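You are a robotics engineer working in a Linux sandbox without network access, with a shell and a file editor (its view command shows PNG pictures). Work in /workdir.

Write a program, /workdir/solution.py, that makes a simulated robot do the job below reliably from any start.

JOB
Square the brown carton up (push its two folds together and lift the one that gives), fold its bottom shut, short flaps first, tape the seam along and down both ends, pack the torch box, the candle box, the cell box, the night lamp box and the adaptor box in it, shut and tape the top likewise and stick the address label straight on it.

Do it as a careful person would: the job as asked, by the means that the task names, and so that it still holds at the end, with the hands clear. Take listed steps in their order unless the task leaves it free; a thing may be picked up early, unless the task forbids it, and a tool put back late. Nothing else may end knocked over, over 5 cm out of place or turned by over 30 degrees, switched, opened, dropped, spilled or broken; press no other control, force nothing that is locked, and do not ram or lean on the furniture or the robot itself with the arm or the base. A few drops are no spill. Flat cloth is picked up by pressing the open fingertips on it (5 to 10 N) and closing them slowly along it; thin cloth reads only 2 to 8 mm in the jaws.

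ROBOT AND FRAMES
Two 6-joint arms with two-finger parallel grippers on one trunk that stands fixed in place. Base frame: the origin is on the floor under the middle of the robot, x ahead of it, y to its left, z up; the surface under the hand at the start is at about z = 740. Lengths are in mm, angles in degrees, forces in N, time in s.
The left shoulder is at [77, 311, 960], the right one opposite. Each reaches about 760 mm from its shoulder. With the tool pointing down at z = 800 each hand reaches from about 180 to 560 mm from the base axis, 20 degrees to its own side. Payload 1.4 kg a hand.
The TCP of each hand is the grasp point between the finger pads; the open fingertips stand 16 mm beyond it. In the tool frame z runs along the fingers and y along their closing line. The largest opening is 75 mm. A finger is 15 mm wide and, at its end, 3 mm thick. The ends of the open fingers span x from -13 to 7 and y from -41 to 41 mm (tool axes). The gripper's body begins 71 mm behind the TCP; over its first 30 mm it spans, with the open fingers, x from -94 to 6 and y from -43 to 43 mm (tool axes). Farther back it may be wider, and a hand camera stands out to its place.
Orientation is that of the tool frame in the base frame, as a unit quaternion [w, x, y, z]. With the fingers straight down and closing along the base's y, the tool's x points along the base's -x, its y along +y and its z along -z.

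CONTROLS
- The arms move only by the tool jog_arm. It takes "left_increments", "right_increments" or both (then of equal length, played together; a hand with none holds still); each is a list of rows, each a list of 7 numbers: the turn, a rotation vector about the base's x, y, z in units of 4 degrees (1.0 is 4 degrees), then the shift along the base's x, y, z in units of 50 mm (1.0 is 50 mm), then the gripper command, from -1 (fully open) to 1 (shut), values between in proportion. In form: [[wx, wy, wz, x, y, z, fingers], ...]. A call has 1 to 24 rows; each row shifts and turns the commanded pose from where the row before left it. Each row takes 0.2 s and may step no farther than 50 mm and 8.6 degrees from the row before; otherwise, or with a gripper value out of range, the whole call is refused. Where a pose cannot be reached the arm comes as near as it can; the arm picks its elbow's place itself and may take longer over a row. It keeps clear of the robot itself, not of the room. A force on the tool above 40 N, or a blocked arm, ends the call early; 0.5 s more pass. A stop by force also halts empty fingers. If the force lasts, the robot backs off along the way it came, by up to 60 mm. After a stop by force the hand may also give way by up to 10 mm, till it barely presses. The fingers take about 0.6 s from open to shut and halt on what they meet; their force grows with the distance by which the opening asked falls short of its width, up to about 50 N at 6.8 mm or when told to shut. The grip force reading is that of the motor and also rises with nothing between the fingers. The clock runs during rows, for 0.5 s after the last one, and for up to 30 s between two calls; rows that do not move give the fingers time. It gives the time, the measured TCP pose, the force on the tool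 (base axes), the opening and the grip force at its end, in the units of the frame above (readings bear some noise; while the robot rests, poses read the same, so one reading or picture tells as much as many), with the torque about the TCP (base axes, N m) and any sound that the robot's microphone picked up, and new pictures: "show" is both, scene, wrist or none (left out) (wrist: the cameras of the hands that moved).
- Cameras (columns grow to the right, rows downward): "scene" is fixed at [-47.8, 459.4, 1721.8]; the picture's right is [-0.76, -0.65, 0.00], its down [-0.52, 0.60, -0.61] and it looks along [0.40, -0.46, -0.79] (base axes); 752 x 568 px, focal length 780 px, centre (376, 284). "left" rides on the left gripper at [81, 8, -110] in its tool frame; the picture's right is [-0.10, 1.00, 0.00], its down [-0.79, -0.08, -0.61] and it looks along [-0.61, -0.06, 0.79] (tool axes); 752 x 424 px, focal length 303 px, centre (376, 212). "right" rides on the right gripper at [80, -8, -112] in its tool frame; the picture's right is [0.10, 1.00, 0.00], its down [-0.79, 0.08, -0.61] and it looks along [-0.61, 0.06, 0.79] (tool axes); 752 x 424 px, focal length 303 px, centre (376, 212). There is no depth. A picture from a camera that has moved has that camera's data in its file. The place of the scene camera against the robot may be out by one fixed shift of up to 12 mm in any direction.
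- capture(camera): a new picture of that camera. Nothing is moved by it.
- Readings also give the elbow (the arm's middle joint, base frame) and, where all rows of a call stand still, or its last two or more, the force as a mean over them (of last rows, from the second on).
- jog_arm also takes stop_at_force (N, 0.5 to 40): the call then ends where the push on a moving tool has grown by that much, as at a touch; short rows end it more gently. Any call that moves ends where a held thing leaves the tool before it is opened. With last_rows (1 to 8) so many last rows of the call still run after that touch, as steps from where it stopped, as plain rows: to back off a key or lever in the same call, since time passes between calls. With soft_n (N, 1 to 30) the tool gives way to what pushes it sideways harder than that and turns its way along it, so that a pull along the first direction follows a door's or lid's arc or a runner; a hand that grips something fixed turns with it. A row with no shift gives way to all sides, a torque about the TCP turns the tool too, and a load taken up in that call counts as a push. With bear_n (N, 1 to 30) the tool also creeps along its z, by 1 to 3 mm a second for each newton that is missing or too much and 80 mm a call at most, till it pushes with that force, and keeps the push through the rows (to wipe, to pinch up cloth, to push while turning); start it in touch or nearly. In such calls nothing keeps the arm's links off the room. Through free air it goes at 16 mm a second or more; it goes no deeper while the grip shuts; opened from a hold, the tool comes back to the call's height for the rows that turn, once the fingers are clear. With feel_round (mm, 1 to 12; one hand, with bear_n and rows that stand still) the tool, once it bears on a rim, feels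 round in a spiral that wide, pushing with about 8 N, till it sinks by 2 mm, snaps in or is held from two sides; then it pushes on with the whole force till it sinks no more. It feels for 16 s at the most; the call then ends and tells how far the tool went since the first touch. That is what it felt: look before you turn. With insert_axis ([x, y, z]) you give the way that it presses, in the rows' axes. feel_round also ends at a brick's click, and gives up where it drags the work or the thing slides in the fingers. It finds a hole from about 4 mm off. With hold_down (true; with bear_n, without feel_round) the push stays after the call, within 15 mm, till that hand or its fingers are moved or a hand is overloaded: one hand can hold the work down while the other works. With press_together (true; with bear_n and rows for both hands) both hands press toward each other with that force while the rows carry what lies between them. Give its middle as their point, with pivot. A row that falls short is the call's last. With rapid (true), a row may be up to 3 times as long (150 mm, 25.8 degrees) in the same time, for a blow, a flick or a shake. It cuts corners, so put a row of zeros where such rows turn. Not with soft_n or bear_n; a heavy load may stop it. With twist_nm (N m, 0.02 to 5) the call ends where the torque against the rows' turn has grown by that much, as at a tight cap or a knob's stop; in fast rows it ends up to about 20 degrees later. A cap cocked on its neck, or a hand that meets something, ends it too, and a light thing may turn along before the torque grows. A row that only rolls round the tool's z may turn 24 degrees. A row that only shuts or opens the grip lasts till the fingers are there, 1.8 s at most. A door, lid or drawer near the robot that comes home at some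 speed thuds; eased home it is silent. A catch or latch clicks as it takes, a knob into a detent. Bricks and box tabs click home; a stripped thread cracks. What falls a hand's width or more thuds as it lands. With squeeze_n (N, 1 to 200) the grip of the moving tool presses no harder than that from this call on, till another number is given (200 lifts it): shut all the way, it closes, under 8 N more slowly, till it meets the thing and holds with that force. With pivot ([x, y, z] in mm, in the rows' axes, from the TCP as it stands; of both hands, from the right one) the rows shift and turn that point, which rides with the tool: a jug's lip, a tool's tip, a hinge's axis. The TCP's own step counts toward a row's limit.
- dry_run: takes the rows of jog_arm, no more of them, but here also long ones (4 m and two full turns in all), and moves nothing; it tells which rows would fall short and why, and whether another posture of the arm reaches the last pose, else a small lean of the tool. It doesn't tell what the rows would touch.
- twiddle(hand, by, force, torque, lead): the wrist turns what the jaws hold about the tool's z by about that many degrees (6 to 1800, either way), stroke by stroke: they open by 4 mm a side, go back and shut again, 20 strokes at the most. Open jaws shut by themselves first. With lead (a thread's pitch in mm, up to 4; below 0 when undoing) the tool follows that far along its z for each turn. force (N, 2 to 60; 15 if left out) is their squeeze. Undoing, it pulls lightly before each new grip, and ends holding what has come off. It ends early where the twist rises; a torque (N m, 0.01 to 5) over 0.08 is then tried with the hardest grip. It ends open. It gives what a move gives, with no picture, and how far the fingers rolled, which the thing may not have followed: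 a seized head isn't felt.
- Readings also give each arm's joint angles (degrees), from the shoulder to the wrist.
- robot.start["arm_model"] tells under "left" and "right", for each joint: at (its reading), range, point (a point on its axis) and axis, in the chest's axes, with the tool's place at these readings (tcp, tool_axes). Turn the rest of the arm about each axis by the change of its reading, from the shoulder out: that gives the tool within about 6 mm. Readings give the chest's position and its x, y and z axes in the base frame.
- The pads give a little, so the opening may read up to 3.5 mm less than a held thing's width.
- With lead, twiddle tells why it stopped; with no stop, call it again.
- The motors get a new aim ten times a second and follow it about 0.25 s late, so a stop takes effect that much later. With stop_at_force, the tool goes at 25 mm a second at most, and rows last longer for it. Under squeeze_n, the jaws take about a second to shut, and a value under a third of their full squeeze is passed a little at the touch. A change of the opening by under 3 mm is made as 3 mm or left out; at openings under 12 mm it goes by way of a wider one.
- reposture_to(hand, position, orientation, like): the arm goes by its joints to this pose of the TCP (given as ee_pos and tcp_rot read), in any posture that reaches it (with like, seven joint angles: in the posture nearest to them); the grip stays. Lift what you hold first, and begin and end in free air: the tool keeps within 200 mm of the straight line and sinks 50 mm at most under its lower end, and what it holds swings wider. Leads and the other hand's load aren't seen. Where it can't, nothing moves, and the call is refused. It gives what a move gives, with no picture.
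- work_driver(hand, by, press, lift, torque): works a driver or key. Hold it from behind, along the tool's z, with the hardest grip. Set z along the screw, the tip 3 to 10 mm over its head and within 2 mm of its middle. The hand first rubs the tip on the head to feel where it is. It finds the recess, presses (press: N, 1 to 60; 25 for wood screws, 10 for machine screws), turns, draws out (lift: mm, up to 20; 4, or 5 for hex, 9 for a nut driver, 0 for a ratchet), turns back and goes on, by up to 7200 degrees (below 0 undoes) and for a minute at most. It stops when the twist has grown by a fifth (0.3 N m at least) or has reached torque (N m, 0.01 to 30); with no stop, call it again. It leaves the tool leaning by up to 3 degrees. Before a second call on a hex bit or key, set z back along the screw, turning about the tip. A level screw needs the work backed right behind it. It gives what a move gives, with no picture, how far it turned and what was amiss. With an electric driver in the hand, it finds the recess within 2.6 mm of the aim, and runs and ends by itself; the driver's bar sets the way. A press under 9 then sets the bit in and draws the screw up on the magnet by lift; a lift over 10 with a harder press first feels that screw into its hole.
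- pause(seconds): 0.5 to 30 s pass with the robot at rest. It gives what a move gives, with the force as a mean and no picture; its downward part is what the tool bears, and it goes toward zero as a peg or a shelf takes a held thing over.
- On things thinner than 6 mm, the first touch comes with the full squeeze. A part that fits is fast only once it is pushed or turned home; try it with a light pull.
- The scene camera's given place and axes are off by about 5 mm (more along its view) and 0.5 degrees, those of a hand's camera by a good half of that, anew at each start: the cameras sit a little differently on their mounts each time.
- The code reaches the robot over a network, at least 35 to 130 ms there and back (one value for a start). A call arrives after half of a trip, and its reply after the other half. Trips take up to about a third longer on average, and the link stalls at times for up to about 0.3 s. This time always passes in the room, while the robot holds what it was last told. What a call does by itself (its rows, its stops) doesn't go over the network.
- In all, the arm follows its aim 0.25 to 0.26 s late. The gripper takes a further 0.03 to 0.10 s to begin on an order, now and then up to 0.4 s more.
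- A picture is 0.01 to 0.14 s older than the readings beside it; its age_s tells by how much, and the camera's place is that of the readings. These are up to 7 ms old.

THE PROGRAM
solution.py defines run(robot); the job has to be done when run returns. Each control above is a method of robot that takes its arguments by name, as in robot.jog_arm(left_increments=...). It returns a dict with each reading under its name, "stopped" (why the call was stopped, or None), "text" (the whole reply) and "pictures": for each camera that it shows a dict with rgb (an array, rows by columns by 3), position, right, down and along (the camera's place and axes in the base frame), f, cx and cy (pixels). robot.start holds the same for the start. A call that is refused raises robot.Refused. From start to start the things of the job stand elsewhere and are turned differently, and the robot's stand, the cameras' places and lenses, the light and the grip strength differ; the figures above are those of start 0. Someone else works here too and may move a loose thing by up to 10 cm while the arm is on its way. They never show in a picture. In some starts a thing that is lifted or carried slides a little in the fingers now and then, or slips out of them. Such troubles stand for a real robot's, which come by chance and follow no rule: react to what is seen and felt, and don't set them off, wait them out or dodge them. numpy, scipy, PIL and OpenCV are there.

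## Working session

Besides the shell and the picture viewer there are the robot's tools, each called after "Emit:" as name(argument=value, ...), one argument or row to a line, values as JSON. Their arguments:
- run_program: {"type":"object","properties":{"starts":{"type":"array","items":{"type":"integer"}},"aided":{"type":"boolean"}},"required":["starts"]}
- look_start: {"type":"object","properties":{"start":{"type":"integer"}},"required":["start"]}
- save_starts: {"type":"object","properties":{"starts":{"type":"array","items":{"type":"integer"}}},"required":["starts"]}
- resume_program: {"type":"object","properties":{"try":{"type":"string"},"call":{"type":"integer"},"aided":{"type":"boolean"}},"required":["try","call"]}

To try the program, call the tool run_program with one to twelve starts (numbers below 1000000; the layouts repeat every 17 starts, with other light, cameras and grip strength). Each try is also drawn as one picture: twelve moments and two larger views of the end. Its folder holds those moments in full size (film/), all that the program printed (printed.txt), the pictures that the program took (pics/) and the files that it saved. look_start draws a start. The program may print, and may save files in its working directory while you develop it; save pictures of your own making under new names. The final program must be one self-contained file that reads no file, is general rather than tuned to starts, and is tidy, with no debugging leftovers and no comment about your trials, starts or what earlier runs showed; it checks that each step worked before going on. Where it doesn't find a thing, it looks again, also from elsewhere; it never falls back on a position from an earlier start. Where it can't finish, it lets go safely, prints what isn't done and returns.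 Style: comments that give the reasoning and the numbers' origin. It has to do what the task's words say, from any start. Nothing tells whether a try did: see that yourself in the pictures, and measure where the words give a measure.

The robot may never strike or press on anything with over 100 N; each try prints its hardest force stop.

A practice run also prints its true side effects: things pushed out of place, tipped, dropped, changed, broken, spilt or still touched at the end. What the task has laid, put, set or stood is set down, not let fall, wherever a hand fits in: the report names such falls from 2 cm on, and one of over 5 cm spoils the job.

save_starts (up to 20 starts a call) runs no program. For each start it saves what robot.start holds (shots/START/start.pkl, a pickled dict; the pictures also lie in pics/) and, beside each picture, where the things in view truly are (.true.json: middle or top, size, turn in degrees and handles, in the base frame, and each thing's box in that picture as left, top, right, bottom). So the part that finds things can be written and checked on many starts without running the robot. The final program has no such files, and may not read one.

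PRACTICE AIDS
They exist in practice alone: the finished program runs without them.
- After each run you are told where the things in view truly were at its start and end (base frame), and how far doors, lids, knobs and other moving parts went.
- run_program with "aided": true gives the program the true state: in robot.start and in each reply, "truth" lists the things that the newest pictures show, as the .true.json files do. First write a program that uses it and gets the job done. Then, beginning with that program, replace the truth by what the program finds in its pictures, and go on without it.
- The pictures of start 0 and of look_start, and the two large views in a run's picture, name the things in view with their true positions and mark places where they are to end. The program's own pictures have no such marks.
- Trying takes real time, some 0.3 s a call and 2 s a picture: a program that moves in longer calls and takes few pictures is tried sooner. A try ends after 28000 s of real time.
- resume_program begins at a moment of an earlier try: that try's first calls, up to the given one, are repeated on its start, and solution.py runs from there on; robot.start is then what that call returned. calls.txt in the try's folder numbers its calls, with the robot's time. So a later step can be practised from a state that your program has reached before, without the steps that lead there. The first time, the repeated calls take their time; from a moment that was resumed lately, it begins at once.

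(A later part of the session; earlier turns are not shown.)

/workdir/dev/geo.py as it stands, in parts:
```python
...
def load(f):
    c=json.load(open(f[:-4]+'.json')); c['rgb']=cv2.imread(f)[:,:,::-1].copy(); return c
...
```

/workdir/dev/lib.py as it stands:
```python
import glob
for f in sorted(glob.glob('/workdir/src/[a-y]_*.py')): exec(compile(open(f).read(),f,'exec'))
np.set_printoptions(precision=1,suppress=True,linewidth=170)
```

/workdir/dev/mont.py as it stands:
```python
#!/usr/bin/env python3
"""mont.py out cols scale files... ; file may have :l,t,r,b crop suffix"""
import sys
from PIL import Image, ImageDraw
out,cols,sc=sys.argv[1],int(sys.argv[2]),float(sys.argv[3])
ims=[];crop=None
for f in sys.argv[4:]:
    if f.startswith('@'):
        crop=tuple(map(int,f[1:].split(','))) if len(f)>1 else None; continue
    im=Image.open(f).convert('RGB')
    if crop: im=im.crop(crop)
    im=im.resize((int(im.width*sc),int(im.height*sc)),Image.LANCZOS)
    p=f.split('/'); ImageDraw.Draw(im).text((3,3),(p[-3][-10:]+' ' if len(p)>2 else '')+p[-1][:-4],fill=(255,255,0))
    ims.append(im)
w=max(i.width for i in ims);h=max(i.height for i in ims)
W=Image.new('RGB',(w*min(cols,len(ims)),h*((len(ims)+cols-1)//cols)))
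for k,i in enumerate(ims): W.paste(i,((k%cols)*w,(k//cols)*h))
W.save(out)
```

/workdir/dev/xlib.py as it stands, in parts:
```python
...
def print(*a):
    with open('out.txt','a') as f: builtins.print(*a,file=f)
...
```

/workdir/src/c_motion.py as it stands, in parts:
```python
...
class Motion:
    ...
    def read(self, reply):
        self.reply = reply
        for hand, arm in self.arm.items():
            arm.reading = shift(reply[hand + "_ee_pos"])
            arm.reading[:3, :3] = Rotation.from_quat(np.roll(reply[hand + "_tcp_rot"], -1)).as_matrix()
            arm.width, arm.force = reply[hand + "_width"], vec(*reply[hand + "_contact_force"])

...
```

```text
truly, at the end (base frame, mm): night lamp box middle [647.0, 275.0, 760.0], turned 104.0 degrees; adaptor box middle [643.0, 174.0, 760.0], turned 120.0 degrees; address label middle [659.0, -273.0, 815.0], turned -104.0 degrees; leaking battery middle [375.0, 480.0, 771.0], turned -90.0 degrees; red tape gun middle [426.0, -437.0, 769.0], turned 12.0 degrees; lantern hood middle [455.0, 630.0, 874.0], turned -90.0 degrees; lantern globe middle [455.0, 630.0, 834.0], turned -90.0 degrees; reflector middle [455.0, 630.0, 820.0], turned -90.0 degrees; lamp unit middle [455.0, 630.0, 821.0], turned -90.0 degrees; screw collar middle [455.0, 630.0, 797.0], turned -90.0 degrees; scrap tray middle [525.0, 465.0, 755.0], turned -93.0 degrees; brown carton back bottom flap middle [401.0, -171.0, 751.0], turned to 0.0 degrees (shut 90.0, open 0.0); lantern base middle [455.0, 630.0, 766.0], turned -90.0 degrees; brown carton back wall middle [489.0, -158.0, 751.0], turned to 178.0 degrees (shut 90.0, open 0.0)
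truly, parts that move: brown carton front bottom flap turns from 90 (shut) to 0 (open) degrees: 0 at the start, 0 to 0 on the way, 0 at the end; brown carton back bottom flap turns from 90 (shut) to 0 (open) degrees: 0 at the start, 0 to 0 on the way, 0 at the end; brown carton left bottom flap turns from 90 (shut) to 0 (open) degrees: 0 at the start, 0 to 0 on the way, 0 at the end; brown carton right bottom flap turns from 90 (shut) to 0 (open) degrees: -0 at the start, -0 to -0 on the way, -0 at the end; brown carton back wall turns from 90 (shut) to 0 (open) degrees: 178 at the start, 178 to 178 on the way, 178 at the end; brown carton left wall turns from 90 (shut) to 0 (open) degrees: 2 at the start, 2 to 2 on the way, 2 at the end; brown carton right wall turns from 90 (shut) to 0 (open) degrees: 2 at the start, 2 to 2 on the way, 2 at the end; brown carton left top flap turns from 90 (shut) to 0 (open) degrees: 0 at the start, 0 to 0 on the way, 0 at the end

start 4: the program ran to its end; ended at 95 s after 78 calls; force stops 0; side effects: none; picture: runs/040_start4/film.png
truly, at the start (base frame, mm): brown carton middle [379.0, 41.0, 742.0], turned -103.0 degrees; torch box middle [344.0, 352.0, 759.0], turned -49.0 degrees; brown carton inside top [335.0, 51.0, 818.0], turned -103.0 degrees; candle box middle [366.0, 217.0, 755.0], turned -7.0 degrees; cell box middle [452.0, 317.0, 752.0], turned 84.0 degrees; night lamp box middle [585.0, 126.0, 760.0], turned -53.0 degrees; adaptor box middle [523.0, 226.0, 760.0], turned -73.0 degrees; address label middle [538.0, -218.0, 815.0], turned -102.0 degrees; brown carton back bottom flap middle [259.0, -86.0, 751.0], turned to 0.0 degrees (shut 90.0, open 0.0); brown carton back wall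 middle [346.0, -105.0, 751.0], turned to 178.0 degrees (shut 90.0, open 0.0); brown carton right bottom flap middle [255.0, -121.0, 744.0], turned to -0.0 degrees (shut 90.0, open 0.0); brown carton front bottom flap middle [292.0, 61.0, 742.0], turned to 0.0 degrees (shut 90.0, open 0.0); brown carton right wall middle [338.0, -139.0, 744.0], turned to 2.0 degrees (shut 90.0, open 0.0); brown carton left bottom flap middle [303.0, 94.0, 748.0], turned to 0.0 degrees (shut 90.0, open 0.0); brown carton left wall middle [386.0, 76.0, 748.0], turned to 2.0 degrees (shut 90.0, open 0.0); brown carton back top flap middle [433.0, -124.0, 751.0], turned to 0.0 degrees (shut 90.0, open 0.0)
truly, at the end (base frame, mm): torch box middle [344.0, 352.0, 759.0], turned -49.0 degrees; brown carton inside top [335.0, 51.0, 818.0], turned -103.0 degrees; candle box middle [366.0, 217.0, 755.0], turned -7.0 degrees; night lamp box middle [585.0, 126.0, 760.0], turned -53.0 degrees; address label middle [538.0, -218.0, 815.0], turned -102.0 degrees; leaking battery middle [325.0, 480.0, 771.0], turned -90.0 degrees; red tape gun middle [425.0, -414.0, 769.0], turned -1.0 degrees; scrap tray middle [475.0, 465.0, 755.0], turned -93.0 degrees; lantern base middle [405.0, 630.0, 766.0], turned -90.0 degrees; brown carton right wall middle [338.0, -139.0, 744.0], turned to 2.0 degrees (shut 90.0, open 0.0); brown carton right top flap middle [421.0, -158.0, 744.0], turned to -0.0 degrees (shut 90.0, open 0.0); label feeder middle [564.0, -224.0, 777.0], turned -102.0 degrees; brown carton right bottom flap middle [255.0, -121.0, 744.0], turned to -0.0 degrees (shut 90.0, open 0.0); brown carton back wall middle [346.0, -105.0, 751.0], turned to 178.0 degrees (shut 90.0, open 0.0);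 brown carton back top flap middle [433.0, -124.0, 751.0], turned to 0.0 degrees (shut 90.0, open 0.0); brown carton back bottom flap middle [259.0, -86.0, 751.0], turned to 0.0 degrees (shut 90.0, open 0.0)
truly, parts that move: brown carton back bottom flap turns from 90 (shut) to 0 (open) degrees: 0 at the start, 0 to 0 on the way, 0 at the end; brown carton back wall turns from 90 (shut) to 0 (open) degrees: 178 at the start, 178 to 178 on the way, 178 at the end; brown carton right bottom flap turns from 90 (shut) to 0 (open) degrees: -0 at the start, -0 to -0 on the way, -0 at the end; brown carton front bottom flap turns from 90 (shut) to 0 (open) degrees: 0 at the start, 0 to 0 on the way, 0 at the end; brown carton right wall turns from 90 (shut) to 0 (open) degrees: 2 at the start, 2 to 2 on the way, 2 at the end; brown carton left bottom flap turns from 90 (shut) to 0 (open) degrees: 0 at the start, 0 to 0 on the way, 0 at the end; brown carton left wall turns from 90 (shut) to 0 (open) degrees: 2 at the start, 2 to 2 on the way, 2 at the end; brown carton back top flap turns from 90 (shut) to 0 (open) degrees: 0 at the start, 0 to 0 on the way, 0 at the end

start 6: the program ran to its end; ended at 101 s after 78 calls; force stops 0; side effects: none; picture: runs/040_start6/film.png
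truly, at the start (base frame, mm): brown carton middle [321.0, -77.0, 742.0], turned -100.0 degrees; torch box middle [348.0, 267.0, 759.0], turned 23.0 degrees; brown carton inside top [277.0, -70.0, 818.0], turned -100.0 degrees; candle box middle [276.0, 131.0, 755.0], turned 118.0 degrees; cell box middle [535.0, 255.0, 752.0], turned 121.0 degrees; night lamp box middle [479.0, 121.0, 760.0], turned 17.0 degrees; adaptor box middle [550.0, -137.0, 760.0], turned 76.0 degrees; address label middle [560.0, -283.0, 815.0], turned -107.0 degrees; leaking battery middle [325.0, 430.0, 771.0], turned -90.0 degrees; lantern hood middle [405.0, 580.0, 874.0], turned -90.0 degrees; lantern globe middle [405.0, 580.0, 834.0], turned -90.0 degrees; reflector middle [405.0, 580.0, 820.0], turned -90.0 degrees; lamp unit middle [405.0, 580.0, 821.0], turned -90.0 degrees; screw collar middle [405.0, 580.0, 797.0], turned -90.0 degrees; lantern base middle [405.0, 580.0, 766.0], turned -90.0 degrees; scrap tray middle [475.0, 415.0, 755.0], turned -93.0 degrees
truly, at the end (base frame, mm): torch box middle [348.0, 267.0, 759.0], turned 23.0 degrees; brown carton inside top [277.0, -70.0, 818.0], turned -100.0 degrees; candle box middle [276.0, 131.0, 755.0], turned 118.0 degrees; cell box middle [535.0, 255.0, 752.0], turned 121.0 degrees; night lamp box middle [479.0, 121.0, 760.0], turned 17.0 degrees; adaptor box middle [550.0, -137.0, 760.0], turned 76.0 degrees; address label middle [560.0, -283.0, 815.0], turned -107.0 degrees; lantern hood middle [405.0, 580.0, 874.0], turned -90.0 degrees; leaking battery middle [325.0, 430.0, 771.0], turned -90.0 degrees; lantern globe middle [405.0, 580.0, 834.0], turned -90.0 degrees; reflector middle [405.0, 580.0, 820.0], turned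 -90.0 degrees; lamp unit middle [405.0, 580.0, 821.0], turned -90.0 degrees; screw collar middle [405.0, 580.0, 797.0], turned -90.0 degrees; red tape gun middle [429.0, -466.0, 769.0], turned -6.0 degrees; scrap tray middle [475.0, 415.0, 755.0], turned -93.0 degrees; lantern base middle [405.0, 580.0, 766.0], turned -90.0 degrees
truly, parts that move: brown carton right wall turns from 90 (shut) to 0 (open) degrees: 2 at the start, 2 to 2 on the way, 2 at the end; brown carton right top flap turns from 90 (shut) to 0 (open) degrees: -0 at the start, -0 to -0 on the way, -0 at the end; brown carton back wall turns from 90 (shut) to 0 (open) degrees: 178 at the start, 178 to 178 on the way, 178 at the end; brown carton back top flap turns from 90 (shut) to 0 (open) degrees: 0 at the start, 0 to 0 on the way, 0 at the end; brown carton right bottom flap turns from 90 (shut) to 0 (open) degrees: -0 at the start, -0 to -0 on the way, -0 at the end; brown carton back bottom flap turns from 90 (shut) to 0 (open) degrees: 0 at the start, 0 to 0 on the way, 0 at the end; brown carton left bottom flap turns from 90 (shut) to 0 (open) degrees: 0 at the start, 0 to 0 on the way, 0 at the end; brown carton left wall turns from 90 (shut) to 0 (open) degrees: 2 at the start, 2 to 2 on the way, 2 at the end

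start 7: the program ran to its end; ended at 94 s after 78 calls; force stops 0; side effects: none; picture: runs/040_start7/film.png
truly, at the start (base frame, mm): brown carton middle [459.0, -157.0, 742.0], turned -89.0 degrees; torch box middle [555.0, 4.0, 759.0], turned -3.0 degrees; brown carton inside top [414.0, -158.0, 818.0], turned -89.0 degrees; candle box middle [373.0, 42.0, 755.0], turned 155.0 degrees; cell box middle [548.0, 123.0, 752.0], turned 152.0 degrees; night lamp box middle [455.0, 157.0, 760.0], turned -102.0 degrees; adaptor box middle [703.0, 127.0, 760.0], turned -91.0 degrees; address label middle [688.0, -383.0, 815.0], turned -102.0 degrees; brown carton front bottom flap middle [370.0, -158.0, 742.0], turned to 0.0 degrees (shut 90.0, open 0.0); brown carton left bottom flap middle [374.0, -123.0, 748.0], turned to 0.0 degrees (shut 90.0, open 0.0); brown carton back bottom flap middle [372.0, -308.0, 751.0], turned to 0.0 degrees (shut 90.0, open 0.0); brown carton left wall middle [459.0, -122.0, 748.0], turned to 2.0 degrees (shut 90.0, open 0.0); lantern hood middle [505.0, 480.0, 874.0], turned -90.0 degrees; brown carton back wall middle [461.0, -307.0, 751.0], turned to 178.0 degrees (shut 90.0, open 0.0); brown carton right bottom flap middle [376.0, -343.0, 744.0], turned to -0.0 degrees (shut 90.0, open 0.0); lantern globe middle [505.0, 480.0, 834.0], turned -90.0 degrees
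truly, at the end (base frame, mm): torch box middle [555.0, 4.0, 759.0], turned -3.0 degrees; cell box middle [548.0, 123.0, 752.0], turned 152.0 degrees; night lamp box middle [455.0, 157.0, 760.0], turned -102.0 degrees; adaptor box middle [703.0, 127.0, 760.0], turned -91.0 degrees; address label middle [688.0, -383.0, 815.0], turned -102.0 degrees; lantern hood middle [505.0, 480.0, 874.0], turned -90.0 degrees; lantern globe middle [505.0, 480.0, 834.0], turned -90.0 degrees; reflector middle [505.0, 480.0, 820.0], turned -90.0 degrees; lamp unit middle [505.0, 480.0, 821.0], turned -90.0 degrees; brown carton right bottom flap middle [376.0, -343.0, 744.0], turned to -0.0 degrees (shut 90.0, open 0.0); leaking battery middle [425.0, 330.0, 771.0], turned -90.0 degrees; brown carton back bottom flap middle [372.0, -308.0, 751.0], turned to 0.0 degrees (shut 90.0, open 0.0); screw collar middle [505.0, 480.0, 797.0], turned -90.0 degrees; brown carton right wall middle [461.0, -342.0, 744.0], turned to 2.0 degrees (shut 90.0, open 0.0); brown carton back wall middle [461.0, -307.0, 751.0], turned to 178.0 degrees (shut 90.0, open 0.0); lantern base middle [505.0, 480.0, 766.0], turned -90.0 degrees
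truly, parts that move: brown carton front bottom flap turns from 90 (shut) to 0 (open) degrees: 0 at the start, 0 to 0 on the way, 0 at the end; brown carton left bottom flap turns from 90 (shut) to 0 (open) degrees: 0 at the start, 0 to 0 on the way, 0 at the end; brown carton back bottom flap turns from 90 (shut) to 0 (open) degrees: 0 at the start, 0 to 0 on the way, 0 at the end; brown carton left wall turns from 90 (shut) to 0 (open) degrees: 2 at the start, 2 to 2 on the way, 2 at the end; brown carton back wall turns from 90 (shut) to 0 (open) degrees: 178 at the start, 178 to 178 on the way, 178 at the end; brown carton right bottom flap turns from 90 (shut) to 0 (open) degrees: -0 at the start, -0 to -0 on the way, -0 at the end; brown carton right wall turns from 90 (shut) to 0 (open) degrees: 2 at the start, 2 to 2 on the way, 2 at the end; brown carton right top flap turns from 90 (shut) to 0 (open) degrees: -0 at the start, -0 to -0 on the way, -0 at the end

start 8: the program ran to its end; ended at 98 s after 78 calls; force stops 0; side effects: none; picture: runs/040_start8/film.png
truly, at the start (base frame, mm): brown carton middle [432.0, 21.0, 742.0], turned -119.0 degrees; torch box middle [354.0, 309.0, 759.0], turned 134.0 degrees; brown carton inside top [393.0, 43.0, 818.0], turned -119.0 degrees; candle box middle [325.0, 206.0, 755.0], turned -2.0 degrees; cell box middle [480.0, 302.0, 752.0], turned -168.0 degrees; night lamp box middle [574.0, 205.0, 760.0], turned -175.0 degrees; adaptor box middle [624.0, 298.0, 760.0], turned -56.0 degrees; address label middle [601.0, -161.0, 815.0], turned -85.0 degrees; red tape gun middle [420.0, -335.0, 769.0], turned -11.0 degrees; leaking battery middle [375.0, 530.0, 771.0], turned -90.0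 degrees; lantern hood middle [455.0, 680.0, 874.0], turned -90.0 degrees; brown carton right top flap middle [418.0, -182.0, 744.0], turned to -0.0 degrees (shut 90.0, open 0.0); lantern globe middle [455.0, 680.0, 834.0], turned -90.0 degrees; brown carton right wall middle [344.0, -141.0, 744.0], turned to 2.0 degrees (shut 90.0, open 0.0); reflector middle [455.0, 680.0, 820.0], turned -90.0 degrees; lamp unit middle [455.0, 680.0, 821.0], turned -90.0 degrees
truly, at the end (base frame, mm): torch box middle [354.0, 309.0, 759.0], turned 134.0 degrees; brown carton inside top [393.0, 43.0, 818.0], turned -119.0 degrees; candle box middle [325.0, 206.0, 755.0], turned -2.0 degrees; cell box middle [480.0, 302.0, 752.0], turned -168.0 degrees; night lamp box middle [574.0, 205.0, 760.0], turned -175.0 degrees; adaptor box middle [624.0, 298.0, 760.0], turned -56.0 degrees; address label middle [601.0, -161.0, 815.0], turned -85.0 degrees; leaking battery middle [375.0, 530.0, 771.0], turned -90.0 degrees; red tape gun middle [420.0, -335.0, 769.0], turned -11.0 degrees; lantern hood middle [455.0, 680.0, 874.0], turned -90.0 degrees; lantern globe middle [455.0, 680.0, 834.0], turned -90.0 degrees; reflector middle [455.0, 680.0, 820.0], turned -90.0 degrees; lamp unit middle [455.0, 680.0, 821.0], turned -90.0 degrees; scrap tray middle [525.0, 515.0, 755.0], turned -93.0 degrees; screw collar middle [455.0, 680.0, 797.0], turned -90.0 degrees; brown carton back top flap middle [438.0, -153.0, 751.0], turned to 0.0 degrees (shut 90.0, open 0.0)
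truly, parts that move: brown carton right top flap turns from 90 (shut) to 0 (open) degrees: -0 at the start, -0 to -0 on the way, -0 at the end; brown carton right wall turns from 90 (shut) to 0 (open) degrees: 2 at the start, 2 to 2 on the way, 2 at the end; brown carton back top flap turns from 90 (shut) to 0 (open) degrees: 0 at the start, 0 to 0 on the way, 0 at the end; brown carton back wall turns from 90 (shut) to 0 (open) degrees: 178 at the start, 178 to 178 on the way, 178 at the end; brown carton right bottom flap turns from 90 (shut) to 0 (open) degrees: -0 at the start, -0 to -0 on the way, -0 at the end; brown carton left bottom flap turns from 90 (shut) to 0 (open) degrees: 0 at the start, 0 to 0 on the way, 0 at the end; brown carton left wall turns from 90 (shut) to 0 (open) degrees: 2 at the start, 2 to 2 on the way, 2 at the end; brown carton front bottom flap turns from 90 (shut) to 0 (open) degrees: 0 at the start, 0 to 0 on the way, 0 at the end

start 9: the program ran to its end; ended at 95 s after 78 calls; force stops 0; side effects: none; picture: runs/040_start9/film.png
truly, at the start (base frame, mm): brown carton middle [360.0, -115.0, 742.0], turned -90.0 degrees; torch box middle [267.0, 222.0, 759.0], turned -105.0 degrees; brown carton inside top [315.0, -115.0, 818.0], turned -90.0 degrees; candle box middle [271.0, 74.0, 755.0], turned 72.0 degrees; cell box middle [409.0, 175.0, 752.0], turned -121.0 degrees; night lamp box middle [531.0, 195.0, 760.0], turned 128.0 degrees; adaptor box middle [480.0, 59.0, 760.0], turned -140.0 degrees; address label middle [580.0, -360.0, 815.0], turned -90.0 degrees; lantern hood middle [405.0, 530.0, 874.0], turned -90.0 degrees; lantern globe middle [405.0, 530.0, 834.0], turned -90.0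 degrees; brown carton back wall middle [360.0, -265.0, 751.0], turned to 178.0 degrees (shut 90.0, open 0.0); leaking battery middle [325.0, 380.0, 771.0], turned -90.0 degrees; reflector middle [405.0, 530.0, 820.0], turned -90.0 degrees; lamp unit middle [405.0, 530.0, 821.0], turned -90.0 degrees; brown carton back bottom flap middle [271.0, -265.0, 751.0], turned to 0.0 degrees (shut 90.0, open 0.0); screw collar middle [405.0, 530.0, 797.0], turned -90.0 degrees
truly, at the end (base frame, mm): torch box middle [267.0, 222.0, 759.0], turned -105.0 degrees; brown carton inside top [315.0, -115.0, 818.0], turned -90.0 degrees; candle box middle [271.0, 74.0, 755.0], turned 72.0 degrees; address label middle [580.0, -360.0, 815.0], turned -90.0 degrees; lantern hood middle [405.0, 530.0, 874.0], turned -90.0 degrees; lantern globe middle [405.0, 530.0, 834.0], turned -90.0 degrees; reflector middle [405.0, 530.0, 820.0], turned -90.0 degrees; lamp unit middle [405.0, 530.0, 821.0], turned -90.0 degrees; screw collar middle [405.0, 530.0, 797.0], turned -90.0 degrees; red tape gun middle [389.0, -501.0, 769.0], turned 2.0 degrees; brown carton right bottom flap middle [275.0, -300.0, 744.0], turned to -0.0 degrees (shut 90.0, open 0.0); brown carton right wall middle [360.0, -300.0, 744.0], turned to 2.0 degrees (shut 90.0, open 0.0); lantern base middle [405.0, 530.0, 766.0], turned -90.0 degrees; brown carton back bottom flap middle [271.0, -265.0, 751.0], turned to 0.0 degrees (shut 90.0, open 0.0); brown carton back wall middle [360.0, -265.0, 751.0], turned to 178.0 degrees (shut 90.0, open 0.0); brown carton right top flap middle [445.0, -300.0, 744.0], turned to -0.0 degrees (shut 90.0, open 0.0)
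truly, parts that move: brown carton back wall turns from 90 (shut) to 0 (open) degrees: 178 at the start, 178 to 178 on the way, 178 at the end; brown carton back bottom flap turns from 90 (shut) to 0 (open) degrees: 0 at the start, 0 to 0 on the way, 0 at the end; brown carton left wall turns from 90 (shut) to 0 (open) degrees: 2 at the start, 2 to 2 on the way, 2 at the end; brown carton right wall turns from 90 (shut) to 0 (open) degrees: 2 at the start, 2 to 2 on the way, 2 at the end; brown carton front bottom flap turns from 90 (shut) to 0 (open) degrees: 0 at the start, 0 to 0 on the way, 0 at the end; brown carton back top flap turns from 90 (shut) to 0 (open) degrees: 0 at the start, 0 to 0 on the way, 0 at the end; brown carton left bottom flap turns from 90 (shut) to 0 (open) degrees: 0 at the start, 0 to 0 on the way, 0 at the end; brown carton right bottom flap turns from 90 (shut) to 0 (open) degrees: -0 at the start, -0 to -0 on the way, -0 at the end

start 10: the program ran to its end; ended at 95 s after 78 calls; force stops 0; side effects: none; picture: runs/040_start10/film.png
truly, at the start (base frame, mm): brown carton middle [377.0, -76.0, 742.0], turned -84.0 degrees; torch box middle [500.0, 255.0, 759.0], turned 158.0 degrees; brown carton inside top [333.0, -81.0, 818.0], turned -84.0 degrees; candle box middle [376.0, 134.0, 755.0], turned 164.0 degrees; cell box middle [605.0, 89.0, 752.0], turned -116.0 degrees; night lamp box middle [671.0, 216.0, 760.0], turned -164.0 degrees; adaptor box middle [597.0, -139.0, 760.0], turned -12.0 degrees; address label middle [677.0, -293.0, 815.0], turned -78.0 degrees; leaking battery middle [425.0, 430.0, 771.0], turned -90.0 degrees; screw collar middle [505.0, 580.0, 797.0], turned -90.0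 degrees; brown carton right bottom flap middle [311.0, -269.0, 744.0], turned to -0.0 degrees (shut 90.0, open 0.0); lantern base middle [505.0, 580.0, 766.0], turned -90.0 degrees; brown carton back bottom flap middle [303.0, -234.0, 751.0], turned to 0.0 degrees (shut 90.0, open 0.0); brown carton right wall middle [395.0, -261.0, 744.0], turned to 2.0 degrees (shut 90.0, open 0.0); brown carton back wall middle [392.0, -226.0, 751.0], turned to 178.0 degrees (shut 90.0, open 0.0); scrap tray middle [575.0, 415.0, 755.0], turned -93.0 degrees
truly, at the end (base frame, mm): torch box middle [500.0, 255.0, 759.0], turned 158.0 degrees; brown carton inside top [333.0, -81.0, 818.0], turned -84.0 degrees; cell box middle [605.0, 89.0, 752.0], turned -116.0 degrees; night lamp box middle [671.0, 216.0, 760.0], turned -164.0 degrees; adaptor box middle [597.0, -139.0, 760.0], turned -12.0 degrees; address label middle [677.0, -293.0, 815.0], turned -78.0 degrees; leaking battery middle [425.0, 430.0, 771.0], turned -90.0 degrees; lantern hood middle [505.0, 580.0, 874.0], turned -90.0 degrees; lantern globe middle [505.0, 580.0, 834.0], turned -90.0 degrees; reflector middle [505.0, 580.0, 820.0], turned -90.0 degrees; lamp unit middle [505.0, 580.0, 821.0], turned -90.0 degrees; brown carton back bottom flap middle [303.0, -234.0, 751.0], turned to 0.0 degrees (shut 90.0, open 0.0); screw collar middle [505.0, 580.0, 797.0], turned -90.0 degrees; brown carton back wall middle [392.0, -226.0, 751.0], turned to 178.0 degrees (shut 90.0, open 0.0); red tape gun middle [545.0, -461.0, 769.0], turned -2.0 degrees; lantern base middle [505.0, 580.0, 766.0], turned -90.0 degrees
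truly, parts that move: brown carton right bottom flap turns from 90 (shut) to 0 (open) degrees: -0 at the start, -0 to -0 on the way, -0 at the end; brown carton back bottom flap turns from 90 (shut) to 0 (open) degrees: 0 at the start, 0 to 0 on the way, 0 at the end; brown carton right wall turns from 90 (shut) to 0 (open) degrees: 2 at the start, 2 to 2 on the way, 2 at the end; brown carton back wall turns from 90 (shut) to 0 (open) degrees: 178 at the start, 178 to 178 on the way, 178 at the end; brown carton back top flap turns from 90 (shut) to 0 (open) degrees: 0 at the start, 0 to 0 on the way, 0 at the end; brown carton left bottom flap turns from 90 (shut) to 0 (open) degrees: 0 at the start, 0 to 0 on the way, 0 at the end; brown carton left wall turns from 90 (shut) to 0 (open) degrees: 2 at the start, 2 to 2 on the way, 2 at the end; brown carton left top flap turns from 90 (shut) to 0 (open) degrees: 0 at the start, 0 to 0 on the way, 0 at the end

start 11: the program ran to its end; ended at 98 s after 78 calls; force stops 0; side effects: none; picture: runs/040_start11/film.png
truly, at the start (base frame, mm): brown carton middle [460.0, -15.0, 742.0], turned -90.0 degrees; torch box middle [384.0, 353.0, 759.0], turned 42.0 degrees; brown carton inside top [415.0, -15.0, 818.0], turned -90.0 degrees; candle box middle [386.0, 142.0, 755.0], turned -165.0 degrees; cell box middle [592.0, 301.0, 752.0], turned -104.0 degrees; night lamp box middle [641.0, 46.0, 760.0], turned -143.0 degrees; adaptor box middle [696.0, 241.0, 760.0], turned -77.0 degrees; address label middle [680.0, -260.0, 815.0], turned -90.0 degrees; brown carton back bottom flap middle [371.0, -165.0, 751.0], turned to 0.0 degrees (shut 90.0, open 0.0); brown carton front bottom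 flap middle [371.0, -15.0, 742.0], turned to 0.0 degrees (shut 90.0, open 0.0); brown carton back wall middle [460.0, -165.0, 751.0], turned to 178.0 degrees (shut 90.0, open 0.0); brown carton left bottom flap middle [375.0, 20.0, 748.0], turned to 0.0 degrees (shut 90.0, open 0.0); brown carton left wall middle [460.0, 20.0, 748.0], turned to 2.0 degrees (shut 90.0, open 0.0); leaking battery middle [425.0, 480.0, 771.0], turned -90.0 degrees; brown carton back top flap middle [549.0, -165.0, 751.0], turned to 0.0 degrees (shut 90.0, open 0.0); brown carton front top flap middle [549.0, -15.0, 742.0], turned to 0.0 degrees (shut 90.0, open 0.0)
truly, at the end (base frame, mm): torch box middle [384.0, 353.0, 759.0], turned 42.0 degrees; brown carton inside top [415.0, -15.0, 818.0], turned -90.0 degrees; cell box middle [592.0, 301.0, 752.0], turned -104.0 degrees; night lamp box middle [641.0, 46.0, 760.0], turned -143.0 degrees; adaptor box middle [696.0, 241.0, 760.0], turned -77.0 degrees; address label middle [680.0, -260.0, 815.0], turned -90.0 degrees; leaking battery middle [425.0, 480.0, 771.0], turned -90.0 degrees; lantern hood middle [505.0, 630.0, 874.0], turned -90.0 degrees; red tape gun middle [489.0, -401.0, 769.0], turned 2.0 degrees; lantern globe middle [505.0, 630.0, 834.0], turned -90.0 degrees; reflector middle [505.0, 630.0, 820.0], turned -90.0 degrees; lamp unit middle [505.0, 630.0, 821.0], turned -90.0 degrees; screw collar middle [505.0, 630.0, 797.0], turned -90.0 degrees; brown carton back bottom flap middle [371.0, -165.0, 751.0], turned to 0.0 degrees (shut 90.0, open 0.0); brown carton right wall middle [460.0, -200.0, 744.0], turned to 2.0 degrees (shut 90.0, open 0.0); scrap tray middle [575.0, 465.0, 755.0], turned -93.0 degrees
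truly, parts that move: brown carton back bottom flap turns from 90 (shut) to 0 (open) degrees: 0 at the start, 0 to 0 on the way, 0 at the end; brown carton front bottom flap turns from 90 (shut) to 0 (open) degrees: 0 at the start, 0 to 0 on the way, 0 at the end; brown carton back wall turns from 90 (shut) to 0 (open) degrees: 178 at the start, 178 to 178 on the way, 178 at the end; brown carton left bottom flap turns from 90 (shut) to 0 (open) degrees: 0 at the start, 0 to 0 on the way, 0 at the end; brown carton left wall turns from 90 (shut) to 0 (open) degrees: 2 at the start, 2 to 2 on the way, 2 at the end; brown carton back top flap turns from 90 (shut) to 0 (open) degrees: 0 at the start, 0 to 0 on the way, 0 at the end; brown carton front top flap turns from 90 (shut) to 0 (open) degrees: 0 at the start, 0 to 0 on the way, 0 at the end; brown carton left top flap turns from 90 (shut) to 0 (open) degrees: 0 at the start, 0 to 0 on the way, 0 at the end

start 13: the program ran to its end; ended at 99 s after 78 calls; force stops 0; side effects: none; picture: runs/040_start13/film.png
truly, at the start (base frame, mm): brown carton middle [467.0, -44.0, 742.0], turned -91.0 degrees; torch box middle [662.0, 233.0, 759.0], turned 159.0 degrees; brown carton inside top [423.0, -44.0, 818.0], turned -91.0 degrees; candle box middle [392.0, 127.0, 755.0], turned 15.0 degrees; cell box middle [527.0, 170.0, 752.0], turned 144.0 degrees; night lamp box middle [673.0, -106.0, 760.0], turned -136.0 degrees; adaptor box middle [666.0, 48.0, 760.0], turned -83.0 degrees; address label middle [648.0, -293.0, 815.0], turned -83.0 degrees; brown carton back bottom flap middle [376.0, -193.0, 751.0], turned to 0.0 degrees (shut 90.0, open 0.0); brown carton front bottom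 flap middle [378.0, -43.0, 742.0], turned to 0.0 degrees (shut 90.0, open 0.0); brown carton left bottom flap middle [383.0, -8.0, 748.0], turned to 0.0 degrees (shut 90.0, open 0.0); brown carton back wall middle [464.0, -194.0, 751.0], turned to 178.0 degrees (shut 90.0, open 0.0); brown carton left wall middle [468.0, -9.0, 748.0], turned to 2.0 degrees (shut 90.0, open 0.0); brown carton back top flap middle [553.0, -196.0, 751.0], turned to 0.0 degrees (shut 90.0, open 0.0); brown carton front top flap middle [556.0, -46.0, 742.0], turned to 0.0 degrees (shut 90.0, open 0.0); brown carton left top flap middle [553.0, -11.0, 748.0], turned to 0.0 degrees (shut 90.0, open 0.0)
truly, at the end (base frame, mm): brown carton middle [467.0, -44.0, 742.0], turned -91.0 degrees; torch box middle [662.0, 233.0, 759.0], turned 159.0 degrees; candle box middle [392.0, 127.0, 755.0], turned 15.0 degrees; cell box middle [527.0, 170.0, 752.0], turned 144.0 degrees; night lamp box middle [673.0, -106.0, 760.0], turned -136.0 degrees; adaptor box middle [666.0, 48.0, 760.0], turned -83.0 degrees; address label middle [648.0, -293.0, 815.0], turned -83.0 degrees; leaking battery middle [425.0, 430.0, 771.0], turned -90.0 degrees; lantern hood middle [505.0, 580.0, 874.0], turned -90.0 degrees; lantern globe middle [505.0, 580.0, 834.0], turned -90.0 degrees; red tape gun middle [471.0, -475.0, 769.0], turned -9.0 degrees; reflector middle [505.0, 580.0, 820.0], turned -90.0 degrees; lamp unit middle [505.0, 580.0, 821.0], turned -90.0 degrees; screw collar middle [505.0, 580.0, 797.0], turned -90.0 degrees; brown carton back bottom flap middle [376.0, -193.0, 751.0], turned to 0.0 degrees (shut 90.0, open 0.0); brown carton right wall middle [464.0, -230.0, 744.0], turned to 2.0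 degrees (shut 90.0, open 0.0)
truly, parts that move: brown carton back bottom flap turns from 90 (shut) to 0 (open) degrees: 0 at the start, 0 to 0 on the way, 0 at the end; brown carton front bottom flap turns from 90 (shut) to 0 (open) degrees: 0 at the start, 0 to 0 on the way, 0 at the end; brown carton left bottom flap turns from 90 (shut) to 0 (open) degrees: 0 at the start, 0 to 0 on the way, 0 at the end; brown carton back wall turns from 90 (shut) to 0 (open) degrees: 178 at the start, 178 to 178 on the way, 178 at the end; brown carton left wall turns from 90 (shut) to 0 (open) degrees: 2 at the start, 2 to 2 on the way, 2 at the end; brown carton back top flap turns from 90 (shut) to 0 (open) degrees: 0 at the start, 0 to 0 on the way, 0 at the end; brown carton front top flap turns from 90 (shut) to 0 (open) degrees: 0 at the start, 0 to 0 on the way, 0 at the end; brown carton left top flap turns from 90 (shut) to 0 (open) degrees: 0 at the start, 0 to 0 on the way, 0 at the end
```

```bash
cd /workdir
cat > dev/data.py <<'E'
import pickle,glob,os
def shots(run):
    d=f'/workdir/runs/{run}';o=[];f=open(d+'/shots.pkl','rb')
    try:
        while 1: o.append(pickle.load(f))
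    except EOFError: pass
    P=sorted(glob.glob(d+'/pics/*.png'),key=lambda p:int(os.path.basename(p).split('_')[0]))[-len(o):]
    for s,p in zip(o,P):
        assert s['camera'] in os.path.basename(p),(s['n'],p);s['file']=p
    return o
def rgb(s): return cv2.imread(s['file'])[...,::-1]
def truths(S):
    T={}
    for s in S: T.update(s['truth'])
    return T
R40=[f'040_start{i}' for i in (0,1,2,3,4,6,7,8,9,10,11,13)]
E
head -8 runs/040_start1/out.txt; python dev/mont.py /tmp/m.png 3 .66 $(ls runs/040_start1/pics/*left.png | sed -n '2p;3p;6p;8p;11p;13p') $(ls runs/040_start1/pics/*right.png | sed -n '2p;3p;6p;8p;11p;13p'); python - <<'E'
exec(open('/workdir/dev/lib.py').read());exec(open('/workdir/dev/data.py').read())
for r in R40:
    T=truths(shots(r));print(r[9:],T['carton leaflet']['centre'],T['carton leaflet']['yaw'],T['scrap tray']['centre'][:2],end='; ')
print([(n,t['centre'],t.get('size'),t.get('tilt')) for n,t in T.items() if not any(k in n for k in ('brown','box','lantern','refl','lamp','collar'))],T['red tape gun'])
E
```

```text
left [-1.  6. -8.  2. -1. -1.]
left [  8.  11. -18.  15.  12.   4.]
left [ 0.  0.  2. -2.  0.  0.]
left [11.  9. -5. -2.  1. -0.]
left [-3. -2.  2. -4. -0. -5.]
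left [ -2.   0.  -0.  -1.  -2. -13.]
left [  4.   6. -10.   6.  13.  -1.]
left [0. 0. 0. 0. 0. 0.]
0 [728.0, 57.0, 873.0] -84.0 [475.0, 415.0]; 1 [709.0, 162.0, 873.0] -92.0 [425.0, 515.0]; Traceback (most recent call last):
  File "<stdin>", line 3, in <module>
KeyError: 'carton leaflet'
```

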